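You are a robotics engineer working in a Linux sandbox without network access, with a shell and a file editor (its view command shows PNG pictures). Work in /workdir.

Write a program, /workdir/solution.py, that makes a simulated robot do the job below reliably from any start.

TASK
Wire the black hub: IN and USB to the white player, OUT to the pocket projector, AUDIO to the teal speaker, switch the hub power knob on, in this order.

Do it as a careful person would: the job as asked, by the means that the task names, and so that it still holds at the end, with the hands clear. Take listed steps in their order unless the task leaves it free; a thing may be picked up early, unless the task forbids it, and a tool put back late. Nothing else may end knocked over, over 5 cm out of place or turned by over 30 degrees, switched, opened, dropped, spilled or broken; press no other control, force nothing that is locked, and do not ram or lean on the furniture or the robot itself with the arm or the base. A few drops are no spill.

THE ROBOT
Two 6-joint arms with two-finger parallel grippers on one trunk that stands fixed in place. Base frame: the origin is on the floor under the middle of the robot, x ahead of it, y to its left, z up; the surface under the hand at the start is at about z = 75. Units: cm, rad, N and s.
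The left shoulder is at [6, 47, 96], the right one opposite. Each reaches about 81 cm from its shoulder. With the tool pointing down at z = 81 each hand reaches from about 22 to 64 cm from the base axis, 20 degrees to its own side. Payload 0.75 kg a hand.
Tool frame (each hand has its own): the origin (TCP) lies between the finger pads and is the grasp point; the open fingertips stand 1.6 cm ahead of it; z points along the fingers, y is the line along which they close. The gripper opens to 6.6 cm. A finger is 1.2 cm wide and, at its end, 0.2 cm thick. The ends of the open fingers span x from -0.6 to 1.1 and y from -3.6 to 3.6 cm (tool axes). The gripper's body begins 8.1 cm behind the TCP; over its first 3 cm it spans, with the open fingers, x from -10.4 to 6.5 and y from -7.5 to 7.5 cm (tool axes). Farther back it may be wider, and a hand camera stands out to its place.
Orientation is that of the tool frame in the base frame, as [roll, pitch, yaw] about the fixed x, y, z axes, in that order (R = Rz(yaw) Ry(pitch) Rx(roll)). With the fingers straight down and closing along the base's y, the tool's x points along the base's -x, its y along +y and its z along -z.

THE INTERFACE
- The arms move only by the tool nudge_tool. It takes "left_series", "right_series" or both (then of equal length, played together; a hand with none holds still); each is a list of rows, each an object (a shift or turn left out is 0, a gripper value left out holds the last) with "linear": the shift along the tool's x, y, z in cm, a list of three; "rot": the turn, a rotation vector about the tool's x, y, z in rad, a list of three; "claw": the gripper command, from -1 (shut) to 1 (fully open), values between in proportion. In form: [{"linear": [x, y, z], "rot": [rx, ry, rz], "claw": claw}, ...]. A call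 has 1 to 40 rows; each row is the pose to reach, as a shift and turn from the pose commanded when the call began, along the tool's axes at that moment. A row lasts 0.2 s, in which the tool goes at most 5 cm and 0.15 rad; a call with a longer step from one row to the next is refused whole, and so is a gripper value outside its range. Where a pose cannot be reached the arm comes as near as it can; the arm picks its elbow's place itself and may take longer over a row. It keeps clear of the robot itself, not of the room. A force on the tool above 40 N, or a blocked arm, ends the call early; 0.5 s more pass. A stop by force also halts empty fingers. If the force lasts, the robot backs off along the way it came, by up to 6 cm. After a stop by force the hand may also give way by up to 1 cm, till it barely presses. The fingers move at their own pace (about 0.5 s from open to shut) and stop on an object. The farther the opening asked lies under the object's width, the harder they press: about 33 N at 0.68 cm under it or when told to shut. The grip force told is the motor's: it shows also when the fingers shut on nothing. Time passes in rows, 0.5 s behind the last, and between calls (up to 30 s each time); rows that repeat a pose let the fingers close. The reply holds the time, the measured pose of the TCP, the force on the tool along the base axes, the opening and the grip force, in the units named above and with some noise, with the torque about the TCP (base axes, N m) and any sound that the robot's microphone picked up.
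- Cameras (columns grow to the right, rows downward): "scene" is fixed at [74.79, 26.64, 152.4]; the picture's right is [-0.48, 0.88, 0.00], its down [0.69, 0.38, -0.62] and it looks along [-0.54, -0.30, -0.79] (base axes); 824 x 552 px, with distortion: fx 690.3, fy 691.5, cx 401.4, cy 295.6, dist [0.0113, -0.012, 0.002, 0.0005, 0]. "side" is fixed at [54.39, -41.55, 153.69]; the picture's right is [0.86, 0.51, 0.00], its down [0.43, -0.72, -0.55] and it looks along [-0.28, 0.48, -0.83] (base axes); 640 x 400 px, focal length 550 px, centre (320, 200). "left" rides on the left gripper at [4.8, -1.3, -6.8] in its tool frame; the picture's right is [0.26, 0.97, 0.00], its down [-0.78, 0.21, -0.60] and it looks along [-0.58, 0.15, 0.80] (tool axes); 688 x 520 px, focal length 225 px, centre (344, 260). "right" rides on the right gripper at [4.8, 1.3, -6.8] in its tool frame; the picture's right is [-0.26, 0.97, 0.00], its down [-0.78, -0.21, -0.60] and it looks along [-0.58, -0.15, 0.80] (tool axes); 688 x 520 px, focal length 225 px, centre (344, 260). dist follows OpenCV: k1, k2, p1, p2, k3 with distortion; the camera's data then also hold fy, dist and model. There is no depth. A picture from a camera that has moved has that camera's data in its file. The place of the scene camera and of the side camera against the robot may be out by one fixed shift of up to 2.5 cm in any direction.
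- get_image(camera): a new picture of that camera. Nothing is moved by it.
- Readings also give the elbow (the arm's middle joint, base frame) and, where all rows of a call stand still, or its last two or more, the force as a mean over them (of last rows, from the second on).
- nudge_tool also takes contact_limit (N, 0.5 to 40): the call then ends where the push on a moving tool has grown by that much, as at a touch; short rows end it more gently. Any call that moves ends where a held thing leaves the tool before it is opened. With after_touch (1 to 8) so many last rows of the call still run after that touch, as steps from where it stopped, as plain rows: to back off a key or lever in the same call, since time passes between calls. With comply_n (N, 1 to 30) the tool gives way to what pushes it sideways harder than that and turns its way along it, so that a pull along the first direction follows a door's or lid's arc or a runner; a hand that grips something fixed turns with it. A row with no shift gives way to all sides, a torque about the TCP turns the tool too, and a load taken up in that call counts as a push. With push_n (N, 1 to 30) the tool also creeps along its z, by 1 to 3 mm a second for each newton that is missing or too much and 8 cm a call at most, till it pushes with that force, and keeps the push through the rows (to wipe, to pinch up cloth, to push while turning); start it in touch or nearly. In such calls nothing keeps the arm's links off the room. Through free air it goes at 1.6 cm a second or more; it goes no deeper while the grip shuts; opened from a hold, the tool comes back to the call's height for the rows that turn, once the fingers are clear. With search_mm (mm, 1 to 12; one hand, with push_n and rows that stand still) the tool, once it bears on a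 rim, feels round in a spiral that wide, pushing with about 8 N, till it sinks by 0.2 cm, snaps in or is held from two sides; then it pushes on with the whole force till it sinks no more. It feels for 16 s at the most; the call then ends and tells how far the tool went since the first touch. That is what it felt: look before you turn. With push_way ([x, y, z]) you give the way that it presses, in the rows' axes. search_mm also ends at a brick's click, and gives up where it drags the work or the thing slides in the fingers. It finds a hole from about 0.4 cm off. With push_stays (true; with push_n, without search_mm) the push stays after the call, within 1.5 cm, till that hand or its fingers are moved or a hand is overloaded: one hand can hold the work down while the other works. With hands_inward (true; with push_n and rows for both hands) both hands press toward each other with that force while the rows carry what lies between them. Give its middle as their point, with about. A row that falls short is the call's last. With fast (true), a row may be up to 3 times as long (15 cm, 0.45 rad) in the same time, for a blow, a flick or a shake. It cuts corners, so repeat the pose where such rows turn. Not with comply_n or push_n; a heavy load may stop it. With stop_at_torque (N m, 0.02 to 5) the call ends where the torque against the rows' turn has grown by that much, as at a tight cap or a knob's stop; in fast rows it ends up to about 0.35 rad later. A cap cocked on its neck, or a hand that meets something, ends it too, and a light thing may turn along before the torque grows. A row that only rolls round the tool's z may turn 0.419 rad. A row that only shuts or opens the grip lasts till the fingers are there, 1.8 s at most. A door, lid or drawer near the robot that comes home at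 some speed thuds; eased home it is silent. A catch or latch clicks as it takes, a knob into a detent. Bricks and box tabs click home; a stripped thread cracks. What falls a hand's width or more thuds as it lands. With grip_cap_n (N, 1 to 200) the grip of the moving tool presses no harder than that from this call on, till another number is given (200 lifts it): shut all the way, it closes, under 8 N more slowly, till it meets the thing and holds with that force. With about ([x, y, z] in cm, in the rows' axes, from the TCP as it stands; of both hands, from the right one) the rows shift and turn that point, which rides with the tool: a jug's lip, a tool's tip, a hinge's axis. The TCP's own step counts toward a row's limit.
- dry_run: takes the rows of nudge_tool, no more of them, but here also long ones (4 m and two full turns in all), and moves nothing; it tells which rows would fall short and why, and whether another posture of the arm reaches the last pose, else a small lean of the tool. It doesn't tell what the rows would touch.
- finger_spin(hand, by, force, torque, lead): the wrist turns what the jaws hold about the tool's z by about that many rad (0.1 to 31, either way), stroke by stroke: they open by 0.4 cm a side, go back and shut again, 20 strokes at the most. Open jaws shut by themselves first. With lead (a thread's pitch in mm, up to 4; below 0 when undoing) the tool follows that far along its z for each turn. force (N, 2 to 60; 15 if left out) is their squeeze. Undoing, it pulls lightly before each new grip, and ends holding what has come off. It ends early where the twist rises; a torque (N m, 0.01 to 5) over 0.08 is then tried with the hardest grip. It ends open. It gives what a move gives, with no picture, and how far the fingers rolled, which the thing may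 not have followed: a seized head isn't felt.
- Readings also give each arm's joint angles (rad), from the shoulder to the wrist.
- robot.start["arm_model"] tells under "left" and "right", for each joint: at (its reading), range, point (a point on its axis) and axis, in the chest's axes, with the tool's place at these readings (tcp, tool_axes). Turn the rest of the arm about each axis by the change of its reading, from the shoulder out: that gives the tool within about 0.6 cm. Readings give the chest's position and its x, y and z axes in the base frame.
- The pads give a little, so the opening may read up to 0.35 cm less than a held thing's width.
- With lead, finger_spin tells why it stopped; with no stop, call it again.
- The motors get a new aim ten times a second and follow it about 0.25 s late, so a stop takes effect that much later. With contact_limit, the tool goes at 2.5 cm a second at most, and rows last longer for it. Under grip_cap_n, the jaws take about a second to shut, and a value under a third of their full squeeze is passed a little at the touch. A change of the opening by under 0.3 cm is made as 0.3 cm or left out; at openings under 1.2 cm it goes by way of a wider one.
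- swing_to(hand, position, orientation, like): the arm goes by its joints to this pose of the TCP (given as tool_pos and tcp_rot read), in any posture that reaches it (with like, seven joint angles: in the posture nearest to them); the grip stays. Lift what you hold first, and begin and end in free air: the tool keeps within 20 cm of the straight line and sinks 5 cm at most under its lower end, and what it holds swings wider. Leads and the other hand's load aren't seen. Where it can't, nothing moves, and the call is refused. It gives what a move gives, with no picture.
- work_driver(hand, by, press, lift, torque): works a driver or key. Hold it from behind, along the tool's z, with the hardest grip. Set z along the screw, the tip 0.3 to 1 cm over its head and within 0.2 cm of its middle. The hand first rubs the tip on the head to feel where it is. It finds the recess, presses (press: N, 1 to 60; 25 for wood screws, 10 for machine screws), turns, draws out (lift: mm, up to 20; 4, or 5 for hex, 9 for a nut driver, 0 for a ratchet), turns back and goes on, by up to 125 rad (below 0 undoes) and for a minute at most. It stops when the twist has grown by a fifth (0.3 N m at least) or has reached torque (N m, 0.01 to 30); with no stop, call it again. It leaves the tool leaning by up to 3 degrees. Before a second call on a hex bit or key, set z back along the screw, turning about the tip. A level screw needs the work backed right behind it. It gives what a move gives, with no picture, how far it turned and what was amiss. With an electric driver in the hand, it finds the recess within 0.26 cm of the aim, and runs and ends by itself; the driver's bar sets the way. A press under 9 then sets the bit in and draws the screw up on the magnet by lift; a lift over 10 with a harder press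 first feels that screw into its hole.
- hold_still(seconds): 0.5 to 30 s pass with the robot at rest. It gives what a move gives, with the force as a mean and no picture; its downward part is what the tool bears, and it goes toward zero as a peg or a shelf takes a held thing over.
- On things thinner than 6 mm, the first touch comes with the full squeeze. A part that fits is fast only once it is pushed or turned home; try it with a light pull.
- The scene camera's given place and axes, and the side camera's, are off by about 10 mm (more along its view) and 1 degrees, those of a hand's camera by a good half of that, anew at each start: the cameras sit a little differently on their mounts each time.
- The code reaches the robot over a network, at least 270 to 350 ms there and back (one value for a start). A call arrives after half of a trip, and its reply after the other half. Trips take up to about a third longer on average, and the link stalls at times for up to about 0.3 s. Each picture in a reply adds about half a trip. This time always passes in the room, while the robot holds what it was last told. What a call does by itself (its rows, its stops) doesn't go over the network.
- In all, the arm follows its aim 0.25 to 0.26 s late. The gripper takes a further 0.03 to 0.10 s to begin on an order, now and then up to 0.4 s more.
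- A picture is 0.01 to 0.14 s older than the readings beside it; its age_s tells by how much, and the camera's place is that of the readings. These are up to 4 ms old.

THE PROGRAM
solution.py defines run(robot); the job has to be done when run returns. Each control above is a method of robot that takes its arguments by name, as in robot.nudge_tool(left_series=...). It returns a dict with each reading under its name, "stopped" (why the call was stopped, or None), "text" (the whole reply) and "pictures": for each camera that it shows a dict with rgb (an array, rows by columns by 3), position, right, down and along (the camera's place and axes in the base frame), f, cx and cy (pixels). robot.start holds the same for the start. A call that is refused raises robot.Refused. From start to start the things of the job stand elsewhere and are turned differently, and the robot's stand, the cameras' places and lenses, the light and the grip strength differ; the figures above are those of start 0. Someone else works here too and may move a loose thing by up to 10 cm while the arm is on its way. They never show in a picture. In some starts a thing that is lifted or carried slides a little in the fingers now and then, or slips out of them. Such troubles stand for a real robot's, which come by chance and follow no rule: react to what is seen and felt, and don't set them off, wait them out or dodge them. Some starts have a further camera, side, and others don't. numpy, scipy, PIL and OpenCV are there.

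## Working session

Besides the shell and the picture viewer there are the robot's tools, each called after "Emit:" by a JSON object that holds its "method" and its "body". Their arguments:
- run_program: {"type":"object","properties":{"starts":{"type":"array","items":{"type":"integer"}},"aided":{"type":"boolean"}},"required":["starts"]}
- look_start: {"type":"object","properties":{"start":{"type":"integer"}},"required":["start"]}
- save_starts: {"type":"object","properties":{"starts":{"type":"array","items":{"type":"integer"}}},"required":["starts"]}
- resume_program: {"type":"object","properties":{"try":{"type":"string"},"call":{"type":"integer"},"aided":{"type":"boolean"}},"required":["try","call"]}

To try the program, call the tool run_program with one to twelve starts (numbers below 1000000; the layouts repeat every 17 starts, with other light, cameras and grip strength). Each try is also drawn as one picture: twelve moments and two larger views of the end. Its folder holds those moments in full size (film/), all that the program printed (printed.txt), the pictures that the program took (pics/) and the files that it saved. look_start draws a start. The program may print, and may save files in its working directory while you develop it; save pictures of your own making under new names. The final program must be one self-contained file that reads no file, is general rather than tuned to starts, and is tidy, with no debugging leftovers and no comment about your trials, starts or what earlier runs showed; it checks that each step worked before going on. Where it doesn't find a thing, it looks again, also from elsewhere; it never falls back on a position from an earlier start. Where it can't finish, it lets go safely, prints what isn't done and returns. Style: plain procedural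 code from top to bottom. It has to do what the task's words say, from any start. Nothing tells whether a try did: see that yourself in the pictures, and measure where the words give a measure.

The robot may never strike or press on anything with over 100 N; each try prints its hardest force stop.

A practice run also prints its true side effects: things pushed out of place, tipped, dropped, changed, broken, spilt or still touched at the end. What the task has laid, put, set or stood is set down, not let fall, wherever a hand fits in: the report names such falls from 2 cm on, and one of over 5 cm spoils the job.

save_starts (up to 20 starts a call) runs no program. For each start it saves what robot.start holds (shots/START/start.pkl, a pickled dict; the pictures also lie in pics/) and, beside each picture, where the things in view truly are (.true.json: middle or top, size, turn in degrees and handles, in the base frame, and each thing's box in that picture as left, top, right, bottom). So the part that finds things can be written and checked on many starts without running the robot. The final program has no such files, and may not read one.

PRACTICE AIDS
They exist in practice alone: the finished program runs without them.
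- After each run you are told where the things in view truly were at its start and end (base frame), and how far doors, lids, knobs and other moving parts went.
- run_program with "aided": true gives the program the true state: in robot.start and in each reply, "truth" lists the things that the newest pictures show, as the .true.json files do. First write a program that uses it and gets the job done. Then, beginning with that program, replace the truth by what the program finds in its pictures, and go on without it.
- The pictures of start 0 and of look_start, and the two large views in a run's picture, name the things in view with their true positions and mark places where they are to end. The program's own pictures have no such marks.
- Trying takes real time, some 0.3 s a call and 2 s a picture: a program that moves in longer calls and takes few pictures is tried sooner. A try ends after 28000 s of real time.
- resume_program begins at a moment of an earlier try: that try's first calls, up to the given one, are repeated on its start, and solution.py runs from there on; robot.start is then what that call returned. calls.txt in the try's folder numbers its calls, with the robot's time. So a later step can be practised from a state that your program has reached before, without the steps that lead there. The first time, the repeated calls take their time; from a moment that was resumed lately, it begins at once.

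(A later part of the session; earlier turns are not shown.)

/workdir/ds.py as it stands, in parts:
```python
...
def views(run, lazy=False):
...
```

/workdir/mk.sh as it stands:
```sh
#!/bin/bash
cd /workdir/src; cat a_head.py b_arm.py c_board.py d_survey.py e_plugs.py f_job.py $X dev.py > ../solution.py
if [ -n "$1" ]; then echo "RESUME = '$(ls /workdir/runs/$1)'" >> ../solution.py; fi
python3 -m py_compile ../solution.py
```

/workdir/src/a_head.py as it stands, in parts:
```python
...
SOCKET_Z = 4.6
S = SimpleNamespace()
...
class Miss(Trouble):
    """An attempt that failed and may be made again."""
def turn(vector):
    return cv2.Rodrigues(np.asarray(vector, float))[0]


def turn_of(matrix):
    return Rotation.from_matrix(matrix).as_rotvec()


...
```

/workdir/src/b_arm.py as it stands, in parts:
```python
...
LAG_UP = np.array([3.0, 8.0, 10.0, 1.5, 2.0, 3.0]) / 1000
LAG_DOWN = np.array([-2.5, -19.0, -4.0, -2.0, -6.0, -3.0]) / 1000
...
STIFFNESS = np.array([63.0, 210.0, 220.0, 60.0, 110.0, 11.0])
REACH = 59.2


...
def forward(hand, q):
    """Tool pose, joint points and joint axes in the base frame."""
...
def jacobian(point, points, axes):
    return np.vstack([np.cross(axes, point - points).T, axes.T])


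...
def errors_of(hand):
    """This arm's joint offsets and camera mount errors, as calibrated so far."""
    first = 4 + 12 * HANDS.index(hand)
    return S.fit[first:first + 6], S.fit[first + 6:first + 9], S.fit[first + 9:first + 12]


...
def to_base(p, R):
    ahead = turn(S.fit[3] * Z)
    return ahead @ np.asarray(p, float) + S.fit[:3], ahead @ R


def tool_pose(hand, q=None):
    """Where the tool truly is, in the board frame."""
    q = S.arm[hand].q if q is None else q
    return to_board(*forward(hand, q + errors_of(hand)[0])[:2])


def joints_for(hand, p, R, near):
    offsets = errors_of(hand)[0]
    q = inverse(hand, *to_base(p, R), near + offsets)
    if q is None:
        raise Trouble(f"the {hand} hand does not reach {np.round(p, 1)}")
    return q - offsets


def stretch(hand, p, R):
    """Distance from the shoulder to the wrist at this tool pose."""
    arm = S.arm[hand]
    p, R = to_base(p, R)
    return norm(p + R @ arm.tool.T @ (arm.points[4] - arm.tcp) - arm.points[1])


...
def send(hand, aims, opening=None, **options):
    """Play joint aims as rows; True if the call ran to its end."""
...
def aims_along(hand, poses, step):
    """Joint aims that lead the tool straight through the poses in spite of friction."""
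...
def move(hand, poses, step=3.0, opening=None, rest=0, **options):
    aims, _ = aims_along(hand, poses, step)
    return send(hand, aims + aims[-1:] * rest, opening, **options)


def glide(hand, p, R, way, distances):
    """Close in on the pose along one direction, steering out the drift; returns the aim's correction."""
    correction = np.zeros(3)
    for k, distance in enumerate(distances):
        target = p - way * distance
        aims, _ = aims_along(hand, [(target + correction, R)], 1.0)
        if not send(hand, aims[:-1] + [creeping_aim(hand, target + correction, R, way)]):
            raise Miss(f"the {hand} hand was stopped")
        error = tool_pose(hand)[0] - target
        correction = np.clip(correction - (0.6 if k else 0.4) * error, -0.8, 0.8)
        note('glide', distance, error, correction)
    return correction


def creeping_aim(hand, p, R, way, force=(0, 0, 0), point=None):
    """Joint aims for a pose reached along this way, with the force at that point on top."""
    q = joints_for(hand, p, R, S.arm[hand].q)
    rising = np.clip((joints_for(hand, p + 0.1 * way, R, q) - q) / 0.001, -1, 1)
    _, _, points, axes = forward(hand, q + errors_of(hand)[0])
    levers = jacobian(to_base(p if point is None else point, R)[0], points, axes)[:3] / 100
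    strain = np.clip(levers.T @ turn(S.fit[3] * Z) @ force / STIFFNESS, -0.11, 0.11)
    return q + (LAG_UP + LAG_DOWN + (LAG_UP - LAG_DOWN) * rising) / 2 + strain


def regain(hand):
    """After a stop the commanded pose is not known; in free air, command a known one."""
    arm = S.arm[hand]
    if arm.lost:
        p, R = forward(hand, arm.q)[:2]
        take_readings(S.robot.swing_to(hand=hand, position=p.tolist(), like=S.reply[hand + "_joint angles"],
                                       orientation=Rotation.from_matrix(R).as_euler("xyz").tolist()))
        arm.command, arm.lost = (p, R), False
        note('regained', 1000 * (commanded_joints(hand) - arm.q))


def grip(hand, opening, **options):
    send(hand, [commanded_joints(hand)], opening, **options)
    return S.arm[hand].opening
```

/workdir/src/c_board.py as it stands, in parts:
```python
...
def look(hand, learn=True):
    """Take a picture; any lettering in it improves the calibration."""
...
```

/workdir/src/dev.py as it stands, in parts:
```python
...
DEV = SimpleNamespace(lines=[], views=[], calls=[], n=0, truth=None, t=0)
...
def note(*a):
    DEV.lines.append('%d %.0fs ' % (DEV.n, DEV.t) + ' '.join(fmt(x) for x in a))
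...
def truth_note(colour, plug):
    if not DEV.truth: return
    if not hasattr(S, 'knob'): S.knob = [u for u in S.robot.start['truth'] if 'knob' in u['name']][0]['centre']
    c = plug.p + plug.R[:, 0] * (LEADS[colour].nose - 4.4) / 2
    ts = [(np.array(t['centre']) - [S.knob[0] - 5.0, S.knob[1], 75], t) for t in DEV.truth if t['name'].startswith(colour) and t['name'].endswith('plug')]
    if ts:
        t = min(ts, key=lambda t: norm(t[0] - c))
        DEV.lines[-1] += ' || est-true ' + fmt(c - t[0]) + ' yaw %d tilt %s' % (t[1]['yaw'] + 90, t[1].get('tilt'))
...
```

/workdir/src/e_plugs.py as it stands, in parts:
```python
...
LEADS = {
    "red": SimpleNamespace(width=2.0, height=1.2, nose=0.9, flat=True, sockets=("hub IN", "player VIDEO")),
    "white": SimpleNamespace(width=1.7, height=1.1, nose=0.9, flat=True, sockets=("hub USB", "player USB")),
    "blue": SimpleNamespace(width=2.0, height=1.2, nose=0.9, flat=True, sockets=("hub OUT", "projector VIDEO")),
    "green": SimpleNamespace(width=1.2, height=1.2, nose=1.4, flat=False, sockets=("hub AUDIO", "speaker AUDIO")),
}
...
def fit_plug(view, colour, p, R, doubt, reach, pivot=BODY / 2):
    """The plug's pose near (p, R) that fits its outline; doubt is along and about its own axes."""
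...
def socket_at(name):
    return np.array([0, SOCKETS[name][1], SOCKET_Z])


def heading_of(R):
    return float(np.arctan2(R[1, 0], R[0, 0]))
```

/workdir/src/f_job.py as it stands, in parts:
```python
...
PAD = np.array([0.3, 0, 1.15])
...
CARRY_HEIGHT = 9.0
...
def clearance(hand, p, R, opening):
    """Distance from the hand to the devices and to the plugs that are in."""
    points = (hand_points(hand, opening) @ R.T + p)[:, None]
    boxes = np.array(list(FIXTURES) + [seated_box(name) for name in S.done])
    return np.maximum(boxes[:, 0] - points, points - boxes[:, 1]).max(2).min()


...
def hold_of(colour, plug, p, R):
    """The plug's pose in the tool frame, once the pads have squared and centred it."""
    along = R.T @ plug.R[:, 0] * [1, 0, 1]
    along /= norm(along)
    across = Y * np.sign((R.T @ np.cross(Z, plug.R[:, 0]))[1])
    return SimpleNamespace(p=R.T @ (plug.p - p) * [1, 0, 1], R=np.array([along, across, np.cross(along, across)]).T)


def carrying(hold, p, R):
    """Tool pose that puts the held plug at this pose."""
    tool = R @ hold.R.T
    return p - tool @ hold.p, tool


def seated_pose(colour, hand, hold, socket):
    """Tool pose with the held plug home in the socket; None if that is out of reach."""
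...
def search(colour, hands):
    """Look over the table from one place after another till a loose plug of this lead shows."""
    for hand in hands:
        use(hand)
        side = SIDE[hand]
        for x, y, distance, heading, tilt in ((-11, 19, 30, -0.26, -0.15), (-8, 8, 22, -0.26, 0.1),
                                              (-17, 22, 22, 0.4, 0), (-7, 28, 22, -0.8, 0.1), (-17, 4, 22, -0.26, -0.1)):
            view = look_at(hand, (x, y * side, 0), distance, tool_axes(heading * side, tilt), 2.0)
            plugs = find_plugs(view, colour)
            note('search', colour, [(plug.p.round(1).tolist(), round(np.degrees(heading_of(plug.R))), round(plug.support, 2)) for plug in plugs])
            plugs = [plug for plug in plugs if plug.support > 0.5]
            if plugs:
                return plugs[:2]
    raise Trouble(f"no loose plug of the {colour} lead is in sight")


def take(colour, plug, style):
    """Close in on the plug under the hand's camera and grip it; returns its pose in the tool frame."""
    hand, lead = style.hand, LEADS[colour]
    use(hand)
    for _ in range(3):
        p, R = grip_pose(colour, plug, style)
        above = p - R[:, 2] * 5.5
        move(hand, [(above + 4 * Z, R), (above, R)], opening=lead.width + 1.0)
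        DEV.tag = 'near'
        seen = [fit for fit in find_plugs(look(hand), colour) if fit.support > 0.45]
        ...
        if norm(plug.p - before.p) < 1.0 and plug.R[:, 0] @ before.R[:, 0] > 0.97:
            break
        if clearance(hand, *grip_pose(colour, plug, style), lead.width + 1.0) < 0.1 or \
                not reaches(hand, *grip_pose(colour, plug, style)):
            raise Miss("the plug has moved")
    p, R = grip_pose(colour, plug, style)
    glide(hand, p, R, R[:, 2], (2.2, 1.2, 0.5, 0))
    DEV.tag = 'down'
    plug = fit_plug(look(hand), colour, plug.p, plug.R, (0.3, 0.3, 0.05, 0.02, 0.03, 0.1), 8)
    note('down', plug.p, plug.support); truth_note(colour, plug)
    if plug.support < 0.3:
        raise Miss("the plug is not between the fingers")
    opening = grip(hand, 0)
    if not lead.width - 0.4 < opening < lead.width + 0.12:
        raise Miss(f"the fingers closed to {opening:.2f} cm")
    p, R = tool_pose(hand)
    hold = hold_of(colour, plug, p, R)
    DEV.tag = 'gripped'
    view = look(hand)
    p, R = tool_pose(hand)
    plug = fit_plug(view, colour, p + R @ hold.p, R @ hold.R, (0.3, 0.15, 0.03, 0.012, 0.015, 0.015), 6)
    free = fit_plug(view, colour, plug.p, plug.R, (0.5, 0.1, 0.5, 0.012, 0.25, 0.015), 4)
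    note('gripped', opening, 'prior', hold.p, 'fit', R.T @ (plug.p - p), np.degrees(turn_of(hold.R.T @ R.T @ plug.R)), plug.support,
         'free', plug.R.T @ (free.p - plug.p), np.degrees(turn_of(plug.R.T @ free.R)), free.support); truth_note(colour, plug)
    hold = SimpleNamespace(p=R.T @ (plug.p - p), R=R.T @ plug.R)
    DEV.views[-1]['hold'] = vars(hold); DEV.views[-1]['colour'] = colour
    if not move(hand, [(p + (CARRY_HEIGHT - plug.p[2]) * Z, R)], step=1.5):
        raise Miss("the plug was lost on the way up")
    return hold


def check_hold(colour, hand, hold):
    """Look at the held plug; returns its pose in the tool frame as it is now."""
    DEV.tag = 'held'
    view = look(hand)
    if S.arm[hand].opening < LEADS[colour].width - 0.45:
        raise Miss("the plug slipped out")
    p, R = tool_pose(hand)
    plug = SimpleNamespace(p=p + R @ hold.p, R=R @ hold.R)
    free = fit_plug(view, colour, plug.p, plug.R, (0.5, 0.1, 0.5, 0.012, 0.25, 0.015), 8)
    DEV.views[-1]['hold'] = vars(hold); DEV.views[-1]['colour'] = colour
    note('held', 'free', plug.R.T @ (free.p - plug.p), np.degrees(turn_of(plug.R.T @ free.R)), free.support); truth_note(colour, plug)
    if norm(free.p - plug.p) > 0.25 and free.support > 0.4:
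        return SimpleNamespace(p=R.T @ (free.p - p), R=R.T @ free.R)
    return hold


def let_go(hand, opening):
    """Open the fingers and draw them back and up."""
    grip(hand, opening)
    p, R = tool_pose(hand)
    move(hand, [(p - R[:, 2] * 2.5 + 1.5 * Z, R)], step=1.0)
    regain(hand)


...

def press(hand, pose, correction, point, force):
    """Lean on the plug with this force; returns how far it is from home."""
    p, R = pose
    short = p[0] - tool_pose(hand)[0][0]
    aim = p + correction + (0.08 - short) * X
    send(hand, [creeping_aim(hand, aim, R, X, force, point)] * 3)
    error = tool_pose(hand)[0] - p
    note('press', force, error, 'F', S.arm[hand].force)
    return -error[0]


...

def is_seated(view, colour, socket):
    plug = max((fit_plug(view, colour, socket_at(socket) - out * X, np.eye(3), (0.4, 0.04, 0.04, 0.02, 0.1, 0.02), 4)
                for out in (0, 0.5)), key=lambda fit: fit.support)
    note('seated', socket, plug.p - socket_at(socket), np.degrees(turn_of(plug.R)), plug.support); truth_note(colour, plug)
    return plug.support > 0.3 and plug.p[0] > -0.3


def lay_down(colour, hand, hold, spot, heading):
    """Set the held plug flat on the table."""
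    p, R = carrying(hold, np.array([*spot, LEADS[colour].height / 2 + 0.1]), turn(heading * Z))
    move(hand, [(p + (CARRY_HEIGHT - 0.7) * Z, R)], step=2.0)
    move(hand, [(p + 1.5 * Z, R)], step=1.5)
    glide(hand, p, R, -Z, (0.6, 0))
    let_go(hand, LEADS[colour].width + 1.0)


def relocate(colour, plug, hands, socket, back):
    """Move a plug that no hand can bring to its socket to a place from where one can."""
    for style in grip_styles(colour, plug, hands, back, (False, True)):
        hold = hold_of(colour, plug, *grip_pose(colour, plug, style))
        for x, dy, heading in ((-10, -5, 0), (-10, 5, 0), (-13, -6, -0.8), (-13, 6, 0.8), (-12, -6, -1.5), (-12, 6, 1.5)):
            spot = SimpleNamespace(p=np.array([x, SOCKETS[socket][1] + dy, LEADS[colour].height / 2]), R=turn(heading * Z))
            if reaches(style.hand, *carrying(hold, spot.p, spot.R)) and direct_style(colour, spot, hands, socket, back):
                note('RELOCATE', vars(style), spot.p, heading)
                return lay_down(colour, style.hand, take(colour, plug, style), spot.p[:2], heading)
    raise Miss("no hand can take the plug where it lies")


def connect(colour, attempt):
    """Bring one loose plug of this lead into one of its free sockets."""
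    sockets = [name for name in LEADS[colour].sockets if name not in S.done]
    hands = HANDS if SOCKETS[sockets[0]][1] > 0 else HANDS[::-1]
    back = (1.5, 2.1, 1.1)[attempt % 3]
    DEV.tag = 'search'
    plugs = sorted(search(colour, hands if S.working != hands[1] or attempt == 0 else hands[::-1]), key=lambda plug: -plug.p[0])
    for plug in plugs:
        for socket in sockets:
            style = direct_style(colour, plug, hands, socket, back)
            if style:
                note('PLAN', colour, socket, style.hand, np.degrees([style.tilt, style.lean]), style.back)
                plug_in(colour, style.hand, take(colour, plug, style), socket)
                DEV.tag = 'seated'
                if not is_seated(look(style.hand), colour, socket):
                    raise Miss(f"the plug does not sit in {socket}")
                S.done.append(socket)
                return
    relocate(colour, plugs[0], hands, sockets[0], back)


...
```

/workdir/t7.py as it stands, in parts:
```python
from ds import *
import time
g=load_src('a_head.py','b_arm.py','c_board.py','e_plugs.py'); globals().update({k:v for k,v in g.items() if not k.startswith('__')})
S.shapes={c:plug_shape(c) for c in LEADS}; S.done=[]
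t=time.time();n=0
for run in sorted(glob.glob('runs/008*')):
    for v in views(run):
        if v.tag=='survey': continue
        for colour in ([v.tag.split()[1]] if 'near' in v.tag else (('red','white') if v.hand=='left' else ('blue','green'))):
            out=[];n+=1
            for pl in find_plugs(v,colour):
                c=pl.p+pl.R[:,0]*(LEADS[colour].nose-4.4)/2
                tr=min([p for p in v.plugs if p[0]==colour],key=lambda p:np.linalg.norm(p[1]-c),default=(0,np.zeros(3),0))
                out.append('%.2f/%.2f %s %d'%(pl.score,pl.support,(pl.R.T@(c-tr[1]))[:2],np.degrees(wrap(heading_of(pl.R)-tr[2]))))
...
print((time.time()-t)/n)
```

```bash
cd /workdir && python3 - <<'EOF'
import json,glob
for s in range(17):
    seen={}
    for f in sorted(glob.glob(f'shots/{s}/pics/*.true.json')):
        for t in json.load(open(f))['things']:
            seen[(t['name'],tuple(t['centre']))]=t
    kn=[t for t in seen.values() if 'knob' in t['name']][0]['centre']
    o=[]
    for k in sorted(seen):
        t=seen[k]
        if t['name'].endswith('plug') and t['name'].split()[0] in('red','white','blue','green'):
            c=t['centre']; o.append('%s(%.0f,%.0f %d%s)'%(t['name'][0],c[0]-kn[0]+5.2,c[1]-kn[1],t['yaw']+90,'' if c[2]<75.65 and t.get('tilt')==90 else ' z%.1f t%s'%(c[2]-75,t.get('tilt'))))
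    print(s,kn[:2],' '.join(o))
EOF
```

```text
0 [52.0, 4.0] b(-8,-21 -86) b(-4,-21 -86) g(-17,-26 -69) g(-13,-24 -69) r(-9,18 68) r(-5,17 68) w(-19,21 69) w(-15,20 69)
1 [52.0, 4.0] b(-8,-25 255) b(-4,-26 255) g(-18,-28 -77) g(-14,-27 -77) r(-10,10 117) r(-6,12 117) w(-13,26 89) w(-9,26 89)
2 [57.0, -1.0] b(-9,-35 -83) b(-5,-34 -83) g(-17,-18 26) g(-14,-22 61) r(-9,17 79) r(-5,16 80) w(-8,28 63) w(-4,26 63)
3 [57.0, -1.0] b(-9,-32 -84) b(-5,-32 -84) g(-18,-27 249) g(-14,-30 254) r(-9,24 99) r(-5,24 99) w(-19,14 75) w(-15,13 75)
4 [57.0, -1.0] b(-8,-31 269) b(-4,-31 269) g(-20,-26 -84) g(-16,-26 -84) r(-8,19 94) r(-4,19 94) w(-18,26 105) w(-14,27 105)
5 [52.0, 4.0] b(-10,-34 -88) b(-6,-32 270) g(-12,-24 269) g(-9,-24 270) r(-10,11 106) r(-6,12 106) w(-15,28 72) w(-11,26 72)
6 [52.0, 4.0] b(-10,-22 270) b(-6,-22 267) g(-14,-35 -73) g(-10,-34 -73) r(-9,11 76) r(-4,8 77) w(-6,33 72) w(-2,32 72)
7 [52.0, 4.0] b(-9,-24 259) b(-4,-25 259) g(-16,-31 247) g(-12,-32 247) r(-9,10 68) r(-5,9 68) w(-18,24 72) w(-14,23 72)
8 [52.0, 4.0] b(-10,-20 259) b(-6,-21 259) g(-14,-33 -84) g(-10,-33 -84) r(-8,26 90) r(-4,26 90) w(-17,24 97) w(-13,25 97)
9 [52.0, 9.0] b(-10,-24 264) b(-6,-24 265) g(-20,-20 267) g(-16,-20 267) r(-9,15 83) r(-5,15 83) w(-9,25 121) w(-6,28 121)
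10 [52.0, 4.0] b(-10,-23 256) b(-6,-24 256) g(-19,-27 -65) g(-15,-25 -65) r(-9,19 98) r(-5,20 98) w(-15,28 99) w(-11,29 99)
11 [52.0, -1.0] b(-10,-24 269) b(-6,-24 266) g(-14,-33 261) g(-10,-34 260) r(-9,12 80) r(-4,11 81) w(-8,31 80) w(-4,30 80)
12 [52.0, 4.0] b(-8,-28 -88) b(-4,-28 -88) g(-18,-28 -64) g(-14,-27 -64) r(-9,24 107) r(-5,25 107) w(-18,20 85) w(-13,19 85)
13 [52.0, 4.0] b(-9,-33 -86) b(-5,-33 -86) g(-20,-30 -85) g(-16,-30 -85) r(-8,16 84) r(-4,16 84) w(-11,25 81) w(-7,24 81)
14 [57.0, -1.0] b(-11,-22 268) b(-5,-24 254 z0.6 t89) g(-9,-34 255) g(-5,-35 255) r(-11,6 117) r(-6,7 109) w(-11,30 73) w(-7,29 73)
15 [57.0, 9.0] b(-9,-26 262) b(-4,-27 255) g(-17,-33 -79) g(-13,-33 -79) r(-9,9 92) r(-4,12 99) w(-12,30 105) w(-8,31 105)
16 [52.0, 4.0] b(-10,-35 -83) b(-6,-34 -83) g(-17,-29 -72) g(-13,-27 -72) r(-9,18 61) r(-5,16 61) w(-18,24 65) w(-15,22 65)
```

```bash
cd /workdir && python3 - <<'EOF'
s=open('src/b_arm.py').read()
a=s.index('def glide'); b=s.index('def regain')
s=s[:a]+'''def glide(hand, p, R, way, distances):
    """Close in on the pose along one direction, steering out the drift; returns the aim's correction."""
    correction = np.zeros(3)
    for k, distance in enumerate(distances):
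        target = p - way * distance
        aims, _ = aims_along(hand, [(target + correction, R)], 1.0)
        if not send(hand, aims[:-1] + [creeping_aim(hand, target + correction, R, way)]):
            raise Miss(f"the {hand} hand was stopped")
        error = tool_pose(hand)[0] - target
        correction = np.clip(correction - (0.6 if k else 0.4) * error, -0.8, 0.8)
        note('glide', distance, error, correction)
    return correction


def creeping_aim(hand, p, R, way, force=0.0, point=None):
    """Joint aims for a pose reached along this way, pushing along it at that point."""
    q = joints_for(hand, p, R, S.arm[hand].q)
    rising = np.clip((joints_for(hand, p + 0.1 * way, R, q) - q) / 0.001, -1, 1)
    _, _, points, axes = forward(hand, q + errors_of(hand)[0])
    levers = jacobian(to_base(p if point is None else point, R)[0], points, axes)[:3].T @ turn(S.fit[3] * Z) / 100
    torque = levers @ way * force
    # What the first joint cannot give is made up by leaning the push toward the arm's own line.
    excess = torque[0] - np.clip(torque[0], -WAIST_TORQUE, WAIST_TORQUE)
    if excess:
        torque -= levers[:, 1] * excess / levers[0, 1]
    return q + (LAG_UP + LAG_DOWN + (LAG_UP - LAG_DOWN) * rising) / 2 + torque / STIFFNESS


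'''+s[b:]
s=s.replace("REACH = 59.2\n","WAIST_TORQUE = 6.9\nREACH = 59.2\n")
open('src/b_arm.py','w').write(s)

s=open('src/f_job.py').read()
a=s.index("    plug = fit_plug(look(hand), colour, plug.p, plug.R, (0.3, 0.3, 0.05"); b=s.index("def let_go")
s=s[:a]+'''    plug = fit_plug(look(hand), colour, plug.p, plug.R, (0.3, 0.3, 0.05, 0.02, 0.03, 0.1), 8)
    note('down', plug.p, plug.support); truth_note(colour, plug)
    if plug.support < 0.35:
        raise Miss("the plug is not between the fingers")
    opening = grip(hand, 0)
    if not lead.width - 0.4 < opening < lead.width + 0.12:
        raise Miss(f"the fingers closed to {opening:.2f} cm")
    DEV.tag = 'gripped'
    view = look(hand)
    p, R = tool_pose(hand)
    if plug.p[2] < lead.height / 2 + 0.2 and abs(plug.R[2, 0]) < 0.07:
        plug.p[2], plug.R = lead.height / 2, turn(heading_of(plug.R) * Z)
    hold = hold_of(colour, plug, p, R)
    plug = fit_plug(view, colour, p + R @ hold.p, R @ hold.R, (0.3, 0.15, 0.006, 0.015, 0.006, 0.015), 6)
    note('gripped', opening, 'prior', hold.p, 'fit', R.T @ (plug.p - p), np.degrees(turn_of(hold.R.T @ R.T @ plug.R)), plug.support); truth_note(colour, plug)
    S.hold = SimpleNamespace(p=R.T @ (plug.p - p), R=R.T @ plug.R)
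    DEV.views[-1]['hold'] = vars(S.hold); DEV.views[-1]['colour'] = colour
    if not move(hand, [(p + (CARRY_HEIGHT - plug.p[2]) * Z, R)], step=1.5):
        raise Miss("the plug was lost on the way up")


def check_hold(colour, hand):
    """Look at the held plug; returns its pose in the tool frame as it is now."""
    DEV.tag = 'held'
    view = look(hand)
    if S.arm[hand].opening < LEADS[colour].width - 0.45:
        raise Miss("the plug slipped out")
    p, R = tool_pose(hand)
    was, pivot = (p + R @ S.hold.p, R @ S.hold.R), (S.hold.p - PAD) @ S.hold.R[:, 0]
    firm = fit_plug(view, colour, *was, (0.025, 0.06, 0.025, 0.015, 0.025, 0.012), 6, pivot)
    slid = fit_plug(view, colour, *was, (0.3, 0.1, 0.3, 0.02, 0.2, 0.02), 14, pivot)
    plug = slid if slid.support > firm.support + 0.17 else firm
    DEV.views[-1]['hold'] = vars(S.hold); DEV.views[-1]['colour'] = colour
    note('held', *[x for f in (firm, slid) for x in (was[1].T @ (f.p - was[0]), np.degrees(turn_of(was[1].T @ f.R)).round(1), f.support)], 'SLID' if plug is slid else '')
    if plug.support < 0.35:
        raise Miss("the plug has turned in the fingers")
    hold = SimpleNamespace(p=R.T @ (plug.p - p), R=R.T @ plug.R)
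    if plug is slid:
        S.hold = hold
    return hold


'''+s[b:]
a=s.index("def press("); b=s.index("def is_seated")
s=s[:a]+'''def press(hand, p, R, correction, point, force, rock=0.0):
    """Lean on the plug with this force, rocking it about its nose; returns how far it is from home."""
    shift = correction * (0, 1, 1) + (0.08 + tool_pose(hand)[0][0] - p[0]) * X
    tilts = [turn(rock * axis) for axis in ((Z, -Z, Y, -Y) if rock else ()) for _ in range(2)] + [np.eye(3)] * 3
    send(hand, [creeping_aim(hand, point + tilt @ (p - point) + shift, tilt @ R, X, force, point) for tilt in tilts])
    error = tool_pose(hand)[0] - p
    note('press', force, rock, error, 'F', S.arm[hand].force.round())
    return -error[0]


def push_home(colour, hand, p, R, point):
    """Feel the plug into the socket and lean on it till it snaps in; returns how far it is from home."""
    nose, gaps = LEADS[colour].nose, []
    correction = glide(hand, p, R, X, nose + np.array([0.9, 0.65, 0.45, 0.3, 0.17, 0.05]))
    S.snapped = False
    for force in (0, 3, 6, 9, 12, 15, 18, 21, 24, 27, 30, 33, 33):
        jammed = force > 15 and gaps[-2] - gaps[-1] < 0.06
        gaps.append(press(hand, p, R, correction, point, force, 0.03 * jammed))
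        on_the_rim = force >= 9 and gaps[-1] > nose - 0.2 and gaps[-3] - gaps[-1] < 0.07
        if S.snapped or on_the_rim or S.arm[hand].lost:
            break
    note('RESULT', colour, 'snap' if S.snapped else 'NO', force, np.array(gaps))
    here = tool_pose(hand)[0] + correction * (0, 1, 1)
    send(hand, [creeping_aim(hand, here, R, X, share * force * (not S.arm[hand].lost), point) for share in (0.6, 0.3, 0)])
    return 0.0 if S.snapped else gaps[-1]


def plug_in(colour, hand, socket):
    """Bring the held plug before the socket and push it in, trying a little aside where it meets the rim."""
    lead, point = LEADS[colour], socket_at(socket)
    for dy, dz in ((0, CARRY_HEIGHT - SOCKET_Z), (0, 0), (0, 0), (0, 0.13), (0, -0.13), (0.12, 0), (-0.12, 0), (0, 0.27), (0, -0.27)):
        pose = seated_pose(colour, hand, check_hold(colour, hand), socket)
        if pose is None:
            raise Miss("the plug has slid in the fingers")
        p, R = pose[0] + (0, dy, dz), pose[1]
        if dz < 1 and push_home(colour, hand, p, R, point) < 0.12:
            let_go(hand, lead.width + 1.0)
            return
        p -= (lead.nose + 1.3) * X
        if not move(hand, [(p, R), (p - (0, dy, dz), R)] if dz > 1 else [(p, R)], step=2.0 if dz > 1 else 0.5):
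            raise Miss("the plug was lost on the way")
    raise Miss(f"the plug did not go into {socket}")


'''+s[b:]
s=s.replace("def lay_down(colour, hand, hold, spot, heading):","def lay_down(colour, hand, spot, heading):").replace("p, R = carrying(hold, np.array([*spot,","p, R = carrying(check_hold(colour, hand), np.array([*spot,")
s=s.replace("return lay_down(colour, style.hand, take(colour, plug, style), spot.p[:2], heading)","take(colour, plug, style)\n                return lay_down(colour, style.hand, spot.p[:2], heading)")
s=s.replace("                plug_in(colour, style.hand, take(colour, plug, style), socket)","                take(colour, plug, style)\n                plug_in(colour, style.hand, socket)")
open('src/f_job.py','w').write(s)
EOF
sed -i 's/%.2f\/%.2f %s %d.%(pl.score,pl.support/%.2f %s %d'"'"'%(pl.support/' t7.py; python3 t7.py | grep over
```

```text
19 17 over red 1.00 [-0.   -0.13] 0 | 0.94 [-0.03 -0.09] 0
19 17 over white 0.94 [ 0.08 -0.12] 0 | 0.90 [ 0.07 -0.07] 0
19 19 over red 
19 19 over white 0.47 [-0.61 -0.11] -1
19 44 over blue 1.00 [-0.04  0.13] 0 | 1.00 [-0.02  0.1 ] 0
19 44 over green 1.00 [-0.07  0.06] 179 | 0.64 [ 0.03 -0.09] 179 | 0.37 [-8.08  1.96] -165
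19 46 over blue 1.00 [-0.06  0.17] 0
19 46 over green 1.00 [-0.06  0.04] -179 | 1.00 [-0.06 -0.08] -179 | 0.38 [ 8.98 -1.74] 15
20 17 over red 0.97 [-0.08 -0.14] 0 | 0.95 [-0.03 -0.07] 0
20 17 over white 0.88 [ 0.04 -0.03] 0
20 19 over red 0.91 [ 0.02 -0.07] 0 | 0.78 [-0.66 -0.12] 2
20 19 over white 0.99 [-0.04 -0.06] 0 | 0.91 [-0.03 -0.1 ] 0
20 44 over blue 1.00 [0.01 0.09] 0 | 1.00 [-0.07  0.12] 0
20 44 over green 1.00 [0.02 0.06] 0 | 1.00 [0.01 0.06] 0
20 46 over blue 1.00 [0.04 0.18] 1
20 46 over green 1.00 [0.03 0.07] 0 | 1.00 [0.01 0.09] 0
22 17 over red 0.87 [-0.23 -0.09] 0 | 0.87 [-0.17 -0.07] -1
22 17 over white 0.91 [ 0.05 -0.05] 0 | 0.88 [ 0.08 -0.08] 0
22 19 over red 0.88 [-0.03 -0.05] -1 | 0.85 [-0.22 -0.09] -1 | 0.41 [12.18 -6.81] -157
22 19 over white 0.98 [ 0.05 -0.09] 0 | 0.95 [ 0.05 -0.08] 0
22 44 over blue 1.00 [0.09 0.25] 0 | 1.00 [0.11 0.17] 0
22 44 over green 1.00 [0.16 0.21] 0 | 1.00 [0.23 0.16] 0
22 46 over blue 1.00 [0.06 0.33] 1
22 46 over green 1.00 [0.09 0.28] 0 | 1.00 [-0.01  0.26] 0
26 17 over red 0.87 [-0.11 -0.13] 0 | 0.84 [-0.1  -0.05] 0
26 17 over white 0.94 [ 0.03 -0.15] 0 | 0.91 [-0.01 -0.14] 0
26 19 over red 
26 19 over white 
26 44 over blue 1.00 [0.03 0.1 ] 0 | 0.99 [0.05 0.18] 0
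26 44 over green 1.00 [0.15 0.12] 0 | 0.35 [5.39 0.43] 178
26 46 over blue 0.98 [-0.03  0.18] 0 | 0.98 [-0.03  0.23] 0
26 46 over green 1.00 [0.08 0.19] 0 | 1.00 [0.03 0.2 ] 0
31 17 over red 0.79 [-0.3  -0.04] 0 | 0.69 [-0.29 -0.12] 0
31 17 over white 0.86 [ 0.1  -0.12] 0 | 0.85 [ 0.06 -0.1 ] 0
31 19 over red 0.83 [-0.35 -0.14] 0
31 19 over white 0.44 [-12.23   2.29] 105 | 0.36 [19.03 -4.67] -164
31 44 over blue 1.00 [0.01 0.15] 0 | 1.00 [-0.02  0.12] 1
31 44 over green 1.00 [0.   0.13] 0 | 1.00 [0.03 0.08] 0
31 46 over blue 1.00 [0.03 0.24] 1 | 0.89 [-0.15  0.14] 0
31 46 over green 1.00 [0.05 0.16] 0 | 0.39 [-8.11  3.6 ] 52 | 0.39 [15.48 -3.04] -130
32 17 over red 0.91 [-0.14 -0.07] 0 | 0.84 [-0.15 -0.1 ] 0
32 17 over white 0.86 [ 0.08 -0.1 ] 0 | 0.84 [ 0.04 -0.18] 0
32 19 over red 0.88 [ 0.06 -0.11] 0
32 19 over white 0.88 [ 0.03 -0.09] 0
32 44 over blue 1.00 [-0.01  0.14] 0 | 1.00 [0.   0.09] 0
32 44 over green 1.00 [0.07 0.17] 0 | 1.00 [0.13 0.14] 0
32 46 over blue 0.55 [-1.81  0.06] -3 | 0.53 [-0.    0.17] 0
32 46 over green 1.00 [0.12 0.14] 0 | 1.00 [0.05 0.17] 0
```

```bash
cd /workdir && python3 - <<'EOF'
s=open('src/f_job.py').read()
a=s.index("def plug_in("); b=s.index("def is_seated")
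s=s[:a]+'''def home_pose(colour, hand, socket):
    """Tool pose that puts the plug into the socket, as it is seen to sit in the fingers now."""
    hold = check_hold(colour, hand)
    p, R = seated_pose(colour, hand, hold, socket) or carrying(hold, socket_at(socket), np.eye(3))
    if clearance(hand, p, R, LEADS[colour].width) < 0 or stretch(hand, p, R) > REACH + 0.6:
        raise Miss("the plug has slid in the fingers")
    return p, R


def carry(hand, p, R, step):
    if not move(hand, [(p, R)], step=step):
        raise Miss("the move with the plug was stopped")


def plug_in(colour, hand, socket):
    """Bring the held plug before the socket and push it in, trying a little aside where it meets the rim."""
    stand_off = (LEADS[colour].nose + 1.3) * X
    for height in (CARRY_HEIGHT - SOCKET_Z, 0):
        p, R = home_pose(colour, hand, socket)
        carry(hand, p - stand_off + height * Z, R, 1.5)
    for dy, dz in ((0, 0), (0, 0), (0, 0.13), (0, -0.13), (0.12, 0), (-0.12, 0), (0, 0.27), (0, -0.27)):
        p, R = home_pose(colour, hand, socket)
        if push_home(colour, hand, p + (0, dy, dz), R, socket_at(socket)) < 0.12:
            return let_go(hand, LEADS[colour].width + 1.0)
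        carry(hand, p - stand_off, R, 0.5)
        regain(hand)
    raise Miss(f"the plug did not go into {socket}")


'''+s[b:]
s=s.replace('''    if not move(hand, [(p + (CARRY_HEIGHT - plug.p[2]) * Z, R)], step=1.5):
        raise Miss("the plug was lost on the way up")
''','''    carry(hand, p + (CARRY_HEIGHT - plug.p[2]) * Z, R, 1.5)
''')
s=s.replace("plug.support > 0.5]","plug.support > 0.55]")
open('src/f_job.py','w').write(s)
EOF
./mk.sh
```

```text
(no output)
```

Emit:
{"method": "run_program", "body": {"starts": [19,20,22,26,31,32], "aided": true}}

```text
start 19: the program ran to its end; ended at 697 s after 411 calls; force stops 0; side effects: none; picture: runs/011_start19/film.png
truly, at the start (base frame, cm): red video lead middle [42.6, 2.8, 75.3]; red video plug middle [47.0, 14.9, 75.6], turned -10.0 degrees; red video plug middle [43.0, 15.9, 75.6], turned -11.0 degrees; white power lead middle [38.6, 14.9, 75.3]; white power plug middle [47.4, 24.7, 75.5], turned -27.0 degrees; white power plug middle [43.6, 26.6, 75.5], turned -27.0 degrees; blue video lead middle [43.9, -22.8, 75.4]; blue video plug middle [47.1, -35.3, 75.6], turned -173.0 degrees; blue video plug middle [42.9, -35.8, 75.6], turned -173.0 degrees; green audio lead middle [45.1, -11.5, 76.0]; green audio plug middle [38.2, -22.6, 75.6], turned -29.0 degrees; green audio plug middle [35.0, -18.8, 75.6], turned -64.0 degrees; hub power knob middle [57.0, -1.0, 82.0], turned to 0.0 degrees (shut 0.0, open 90.0); video lead plug middle [67.0, -12.1, 75.5], turned 0.0 degrees
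truly, at the end (base frame, cm): red video lead middle [37.8, 8.3, 77.3]; red video plug middle [50.0, 1.5, 79.6], turned -90.0 degrees; red video plug middle [50.0, 15.3, 79.6], turned -90.0 degrees; white power lead middle [37.9, 14.3, 77.6]; white power plug middle [50.0, 6.5, 79.6], turned -90.0 degrees; white power plug middle [50.0, 20.7, 79.7], turned -90.0 degrees; blue video lead middle [37.9, -10.2, 77.1]; blue video plug middle [50.0, -3.5, 79.6], turned -89.0 degrees; blue video plug middle [49.9, -18.4, 79.6], turned -93.0 degrees; green audio lead middle [38.9, -20.0, 77.5]; green audio plug middle [50.3, -8.5, 79.6], turned -90.0 degrees; green audio plug middle [50.3, -31.5, 79.7], turned -90.0 degrees; hub power knob middle [57.0, -1.0, 82.0], turned to 90.0 degrees (shut 0.0, open 90.0); cross bit middle [72.5, 5.0, 77.1], turned -90.0 degrees; video lead plug middle [67.0, -12.1, 75.5], turned 0.0 degrees; tin lid middle [73.5, -0.5, 77.0], turned -90.0 degrees
truly, parts that move: hub power knob turns from 0 (shut) to 90 (open) degrees: 0 at the start, 0 to 90 on the way, 90 at the end; focus ring turns from 0 (shut) to 120 (open) degrees: 20 at the start, 20 to 20 on the way, 20 at the end
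Traceback (most recent call last):
  File "solution.py", line 1186, in run
    try: _run(Spy(robot))
         ~~~~^^^^^^^^^^^^
  File "solution.py", line 1151, in run
    switch_on()
    ~~~~~~~~~^^
  File "solution.py", line 1124, in switch_on
    raise Trouble("the knob is not at ON")
<run_path>.Trouble: the knob is not at ON

cpu 30

start 20: the program ran to its end; ended at 520 s after 290 calls; force stops 1, the hardest at 42 N; side effects: none; picture: runs/011_start20/film.png
truly, at the start (base frame, cm): red video lead middle [47.1, 10.2, 75.3]; red video plug middle [47.2, 23.2, 75.6], turned 9.0 degrees; red video plug middle [43.1, 22.5, 75.6], turned 9.0 degrees; white power lead middle [31.8, -0.2, 75.3]; white power plug middle [37.1, 11.7, 75.5], turned -15.0 degrees; white power plug middle [33.0, 12.8, 75.5], turned -15.0 degrees; blue video lead middle [43.3, -20.3, 75.4]; blue video plug middle [46.8, -32.7, 75.6], turned -174.0 degrees; blue video plug middle [42.7, -33.3, 75.6], turned -174.0 degrees; green audio lead middle [40.7, -17.5, 75.6]; green audio plug middle [38.0, -30.8, 75.6], turned 164.0 degrees; green audio plug middle [33.6, -28.4, 75.6], turned 159.0 degrees; hub power knob middle [57.0, -1.0, 82.0], turned to 0.0 degrees (shut 0.0, open 90.0)
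truly, at the end (base frame, cm): red video lead middle [48.6, 11.5, 83.8]; red video plug middle [50.0, 1.6, 79.6], turned -92.0 degrees; red video plug middle [50.0, 15.3, 79.5], turned -90.0 degrees; white power lead middle [41.1, 13.8, 78.6]; white power plug middle [50.0, 6.5, 79.6], turned -89.0 degrees; white power plug middle [48.8, 19.4, 78.6], turned 75.0 degrees; blue video lead middle [43.3, -20.3, 75.4]; blue video plug middle [46.8, -32.7, 75.6], turned -174.0 degrees; blue video plug middle [42.7, -33.3, 75.6], turned -174.0 degrees; green audio lead middle [40.7, -17.5, 75.6]; green audio plug middle [38.0, -30.8, 75.6], turned 164.0 degrees; green audio plug middle [33.6, -28.4, 75.6], turned 159.0 degrees; hub power knob middle [57.0, -1.0, 82.0], turned to 0.0 degrees (shut 0.0, open 90.0); video lead plug middle [67.0, -12.0, 75.5], turned 0.0 degrees; tin lid middle [73.5, -0.5, 77.0], turned -90.0 degrees; spares tin middle [73.5, -0.5, 76.1], turned -90.0 degrees
truly, parts that move: hub power knob turns from 0 (shut) to 90 (open) degrees: 0 at the start, 0 to 0 on the way, 0 at the end; focus ring turns from 0 (shut) to 120 (open) degrees: 20 at the start, 20 to 20 on the way, 20 at the end
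white the plug has turned in the fingers
white the plug does not sit in player USB
line 1149, in run
    wire(colour)
    ~~~~^^^^^^^^
  File "solution.py", line 1057, in wire
    connect(colour, S.misses)
    ~~~~~~~^^^^^^^^^^^^^^^^^^
  File "solution.py", line 1024, in connect
    plugs = sorted(search(colour, hands if S.working != hands[1] or attempt == 0 else hands[::-1]), key=lambda plug: -plug.p[0])
                   ~~~~~~^^^^^^^^^^^^^^^^^^^^^^^^^^^^^^^^^^^^^^^^^^^^^^^^^^^^^^^^^^^^^^^^^^^^^^^^^
  File "solution.py", line 857, in search
    raise Trouble(f"no loose plug of the {colour} lead is in sight")
<run_path>.Trouble: no loose plug of the white lead is in sight

cpu 27

start 22: the program ran to its end; ended at 666 s after 416 calls; force stops 1, the hardest at 40 N; side effects: none; picture: runs/011_start22/film.png
truly, at the start (base frame, cm): red video lead middle [41.6, 6.4, 78.4]; red video plug middle [41.3, 16.4, 75.6], turned 16.0 degrees; red video plug middle [37.2, 15.3, 75.6], turned 16.0 degrees; white power lead middle [30.2, 18.7, 75.3]; white power plug middle [36.2, 30.2, 75.5], turned -18.0 degrees; white power plug middle [32.2, 31.5, 75.5], turned -18.0 degrees; blue video lead middle [38.6, -16.2, 75.3]; blue video plug middle [41.3, -28.4, 75.6], turned 180.0 degrees; blue video plug middle [37.2, -29.6, 75.6], turned -178.0 degrees; green audio lead middle [37.2, -6.7, 75.4]; green audio plug middle [38.4, -19.9, 75.6], turned 180.0 degrees; green audio plug middle [34.7, -19.6, 75.6], turned 179.0 degrees; hub power knob middle [52.0, 4.0, 82.0], turned to 0.0 degrees (shut 0.0, open 90.0); video lead plug middle [62.0, -7.0, 75.5], turned 0.0 degrees; cross-head screwdriver middle [72.5, 21.5, 76.1], turned 85.0 degrees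; bit stand middle [67.5, 10.0, 75.8], turned -90.0 degrees
truly, at the end (base frame, cm): red video lead middle [35.3, 13.5, 78.8]; red video plug middle [45.0, 6.5, 79.6], turned -90.0 degrees; red video plug middle [45.0, 20.3, 79.6], turned -90.0 degrees; white power lead middle [32.8, 18.5, 77.5]; white power plug middle [45.0, 11.5, 79.6], turned -90.0 degrees; white power plug middle [45.0, 25.7, 79.6], turned -90.0 degrees; blue video lead middle [39.3, -4.7, 77.4]; blue video plug middle [45.0, 1.5, 79.6], turned -90.0 degrees; blue video plug middle [45.0, -13.5, 79.6], turned -91.0 degrees; green audio lead middle [34.0, -14.1, 77.3]; green audio plug middle [45.2, -3.5, 79.6], turned -89.0 degrees; green audio plug middle [45.0, -26.5, 79.6], turned -89.0 degrees; hub power knob middle [52.0, 4.0, 82.0], turned to 90.0 degrees (shut 0.0, open 90.0); video lead plug middle [62.0, -7.0, 75.5], turned 0.0 degrees; tin lid middle [68.5, 4.5, 77.0], turned -90.0 degrees; cross bit middle [67.5, 10.0, 77.1], turned -90.0 degrees
truly, parts that move: hub power knob turns from 0 (shut) to 90 (open) degrees: 0 at the start, 0 to 90 on the way, 90 at the end
Traceback (most recent call last):
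  File "solution.py", line 1186, in run
    try: _run(Spy(robot))
         ~~~~^^^^^^^^^^^^
  File "solution.py", line 1151, in run
    switch_on()
    ~~~~~~~~~^^
  File "solution.py", line 1124, in switch_on
    raise Trouble("the knob is not at ON")
<run_path>.Trouble: the knob is not at ON

cpu 28

start 26: the program ran to its end; ended at 479 s after 241 calls; force stops 0; side effects: none; picture: runs/011_start26/film.png
truly, at the start (base frame, cm): red video lead middle [38.3, 11.4, 75.4]; red video plug middle [42.0, 23.9, 75.6], turned -7.0 degrees; red video plug middle [37.8, 24.4, 75.6], turned -7.0 degrees; white power lead middle [43.5, 24.1, 77.8]; white power plug middle [41.3, 36.6, 75.5], turned 31.0 degrees; white power plug middle [37.7, 34.4, 75.5], turned 31.0 degrees; blue video lead middle [39.8, -2.3, 75.4]; blue video plug middle [40.8, -15.3, 75.6], turned 176.0 degrees; blue video plug middle [36.7, -14.9, 75.6], turned 174.0 degrees; green audio lead middle [29.6, 2.1, 75.3]; green audio plug middle [30.9, -11.1, 75.6], turned 177.0 degrees; green audio plug middle [26.7, -10.8, 75.6], turned 177.0 degrees; hub power knob middle [52.0, 9.0, 82.0], turned to 0.0 degrees (shut 0.0, open 90.0); video lead plug middle [62.0, -2.0, 75.5], turned 0.0 degrees
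truly, at the end (base frame, cm): red video lead middle [36.1, 16.6, 76.9]; red video plug middle [44.8, 25.5, 79.5], turned -95.0 degrees; red video plug middle [44.9, 11.6, 79.5], turned -93.0 degrees; white power lead middle [40.0, 15.9, 77.5]; white power plug middle [45.1, 25.4, 75.5], turned 3.0 degrees; white power plug middle [36.9, 24.8, 76.7], turned 32.0 degrees; blue video lead middle [36.1, 1.7, 75.4]; blue video plug middle [40.0, -10.8, 75.6], turned -172.0 degrees; blue video plug middle [35.7, -11.3, 75.6], turned -171.0 degrees; green audio lead middle [29.5, 2.1, 75.3]; green audio plug middle [30.9, -11.1, 75.6], turned 177.0 degrees; green audio plug middle [26.7, -10.8, 75.6], turned 177.0 degrees; hub power knob middle [52.0, 9.0, 82.0], turned to 0.0 degrees (shut 0.0, open 90.0); cross-head screwdriver middle [72.5, 26.5, 76.1], turned 85.0 degrees; bit stand middle [67.5, 15.0, 75.8], turned -90.0 degrees; tin lid middle [68.5, 9.5, 77.0], turned -90.0 degrees
truly, parts that move: hub power knob turns from 0 (shut) to 90 (open) degrees: 0 at the start, 0 to 0 on the way, 0 at the end
red the plug has turned in the fingers
white the plug has turned in the fingers
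white the plug is not where it was
white the plug is not where it was
white the plug is not where it was
white the plug is not where it was
white the plug is not where it was
white the plug is not where it was
white the plug is not where it was
white the plug is not where it was
white the plug is not where it was
Traceback (most recent call last):
  File "solution.py", line 1186, in run
    try: _run(Spy(robot))
         ~~~~^^^^^^^^^^^^
  File "solution.py", line 1149, in run
    wire(colour)
    ~~~~^^^^^^^^
  File "solution.py", line 1065, in wire
    raise Trouble(f"the {colour} lead is not plugged in")
<run_path>.Trouble: the white lead is not plugged in

cpu 31

start 31: the program ran to its end; ended at 603 s after 353 calls; force stops 0; side effects: none; picture: runs/011_start31/film.png
truly, at the start (base frame, cm): red video lead middle [46.7, -6.7, 75.4]; red video plug middle [45.5, 6.1, 75.6], turned 19.0 degrees; red video plug middle [40.5, 4.9, 75.6], turned 27.0 degrees; white power lead middle [39.6, 16.1, 75.3]; white power plug middle [45.2, 27.8, 75.5], turned -17.0 degrees; white power plug middle [41.2, 29.0, 75.5], turned -17.0 degrees; blue video lead middle [45.9, -11.3, 75.5]; blue video plug middle [47.0, -24.8, 75.6], turned 164.0 degrees; blue video plug middle [41.0, -23.0, 75.6], turned 178.0 degrees; green audio lead middle [39.9, -25.7, 75.3]; green audio plug middle [47.1, -36.2, 75.6], turned 165.0 degrees; green audio plug middle [43.0, -35.1, 75.6], turned 165.0 degrees; hub power knob middle [57.0, -1.0, 82.0], turned to 0.0 degrees (shut 0.0, open 90.0)
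truly, at the end (base frame, cm): red video lead middle [39.6, 3.8, 77.5]; red video plug middle [50.0, 1.5, 79.6], turned -89.0 degrees; red video plug middle [50.0, 15.3, 79.6], turned -89.0 degrees; white power lead middle [37.8, 13.6, 77.4]; white power plug middle [50.0, 6.5, 79.6], turned -90.0 degrees; white power plug middle [50.0, 20.7, 79.6], turned -90.0 degrees; blue video lead middle [40.0, -9.0, 77.6]; blue video plug middle [50.0, -3.5, 79.6], turned 91.0 degrees; blue video plug middle [50.0, -18.5, 79.6], turned 89.0 degrees; green audio lead middle [39.5, -21.6, 77.7]; green audio plug middle [50.3, -8.5, 79.6], turned -90.0 degrees; green audio plug middle [50.2, -31.5, 79.6], turned -90.0 degrees; hub power knob middle [57.0, -1.0, 82.0], turned to 90.0 degrees (shut 0.0, open 90.0); purple swab tube middle [37.5, 52.5, 78.7], turned -90.0 degrees; blue spray bottle middle [34.5, 58.0, 79.1], turned -90.0 degrees; green lens brush middle [37.5, 63.2, 79.4], turned -90.0 degrees
truly, parts that move: hub power knob turns from 0 (shut) to 90 (open) degrees: 0 at the start, 0 to 90 on the way, 90 at the end; focus ring turns from 0 (shut) to 120 (open) degrees: 20 at the start, 20 to 20 on the way, 20 at the end
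blue the fingers closed to 1.08 cm
cpu 27

start 32: the program ran to its end; ended at 659 s after 404 calls; force stops 0; side effects: none; picture: runs/011_start32/film.png
truly, at the start (base frame, cm): red video lead middle [47.5, 6.8, 75.8]; red video plug middle [47.5, 20.5, 75.6], turned 9.0 degrees; red video plug middle [43.1, 18.1, 75.6], turned 2.0 degrees; white power lead middle [45.3, 26.7, 75.3]; white power plug middle [44.0, 39.6, 75.5], turned 15.0 degrees; white power plug middle [40.0, 38.5, 75.5], turned 15.0 degrees; blue video lead middle [47.5, -5.2, 75.3]; blue video plug middle [47.5, -18.1, 75.6], turned 165.0 degrees; blue video plug middle [43.1, -17.5, 75.6], turned 172.0 degrees; green audio lead middle [34.5, -11.2, 75.3]; green audio plug middle [39.0, -23.7, 75.6], turned -169.0 degrees; green audio plug middle [34.9, -24.4, 75.6], turned -169.0 degrees; hub power knob middle [57.0, 9.0, 82.0], turned to 0.0 degrees (shut 0.0, open 90.0)
truly, at the end (base frame, cm): red video lead middle [38.0, 17.0, 77.2]; red video plug middle [50.0, 11.5, 79.6], turned -91.0 degrees; red video plug middle [50.0, 25.2, 79.6], turned -87.0 degrees; white power lead middle [44.3, 22.4, 77.3]; white power plug middle [50.0, 16.5, 79.6], turned -90.0 degrees; white power plug middle [50.0, 30.7, 79.6], turned -90.0 degrees; blue video lead middle [39.7, 0.0, 77.5]; blue video plug middle [50.0, -8.5, 79.6], turned -91.0 degrees; blue video plug middle [50.0, 6.4, 79.6], turned -88.0 degrees; green audio lead middle [38.9, -10.0, 77.5]; green audio plug middle [50.3, 1.5, 79.6], turned -89.0 degrees; green audio plug middle [50.3, -21.5, 79.6], turned -90.0 degrees; hub power knob middle [57.0, 9.0, 82.0], turned to 90.0 degrees (shut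 0.0, open 90.0); purple swab tube middle [37.5, 62.5, 78.7], turned -90.0 degrees; blue spray bottle middle [34.5, 68.0, 79.1], turned -90.0 degrees
truly, parts that move: hub power knob turns from 0 (shut) to 90 (open) degrees: 0 at the start, 0 to 90 on the way, 90 at the end
cpu 29
```

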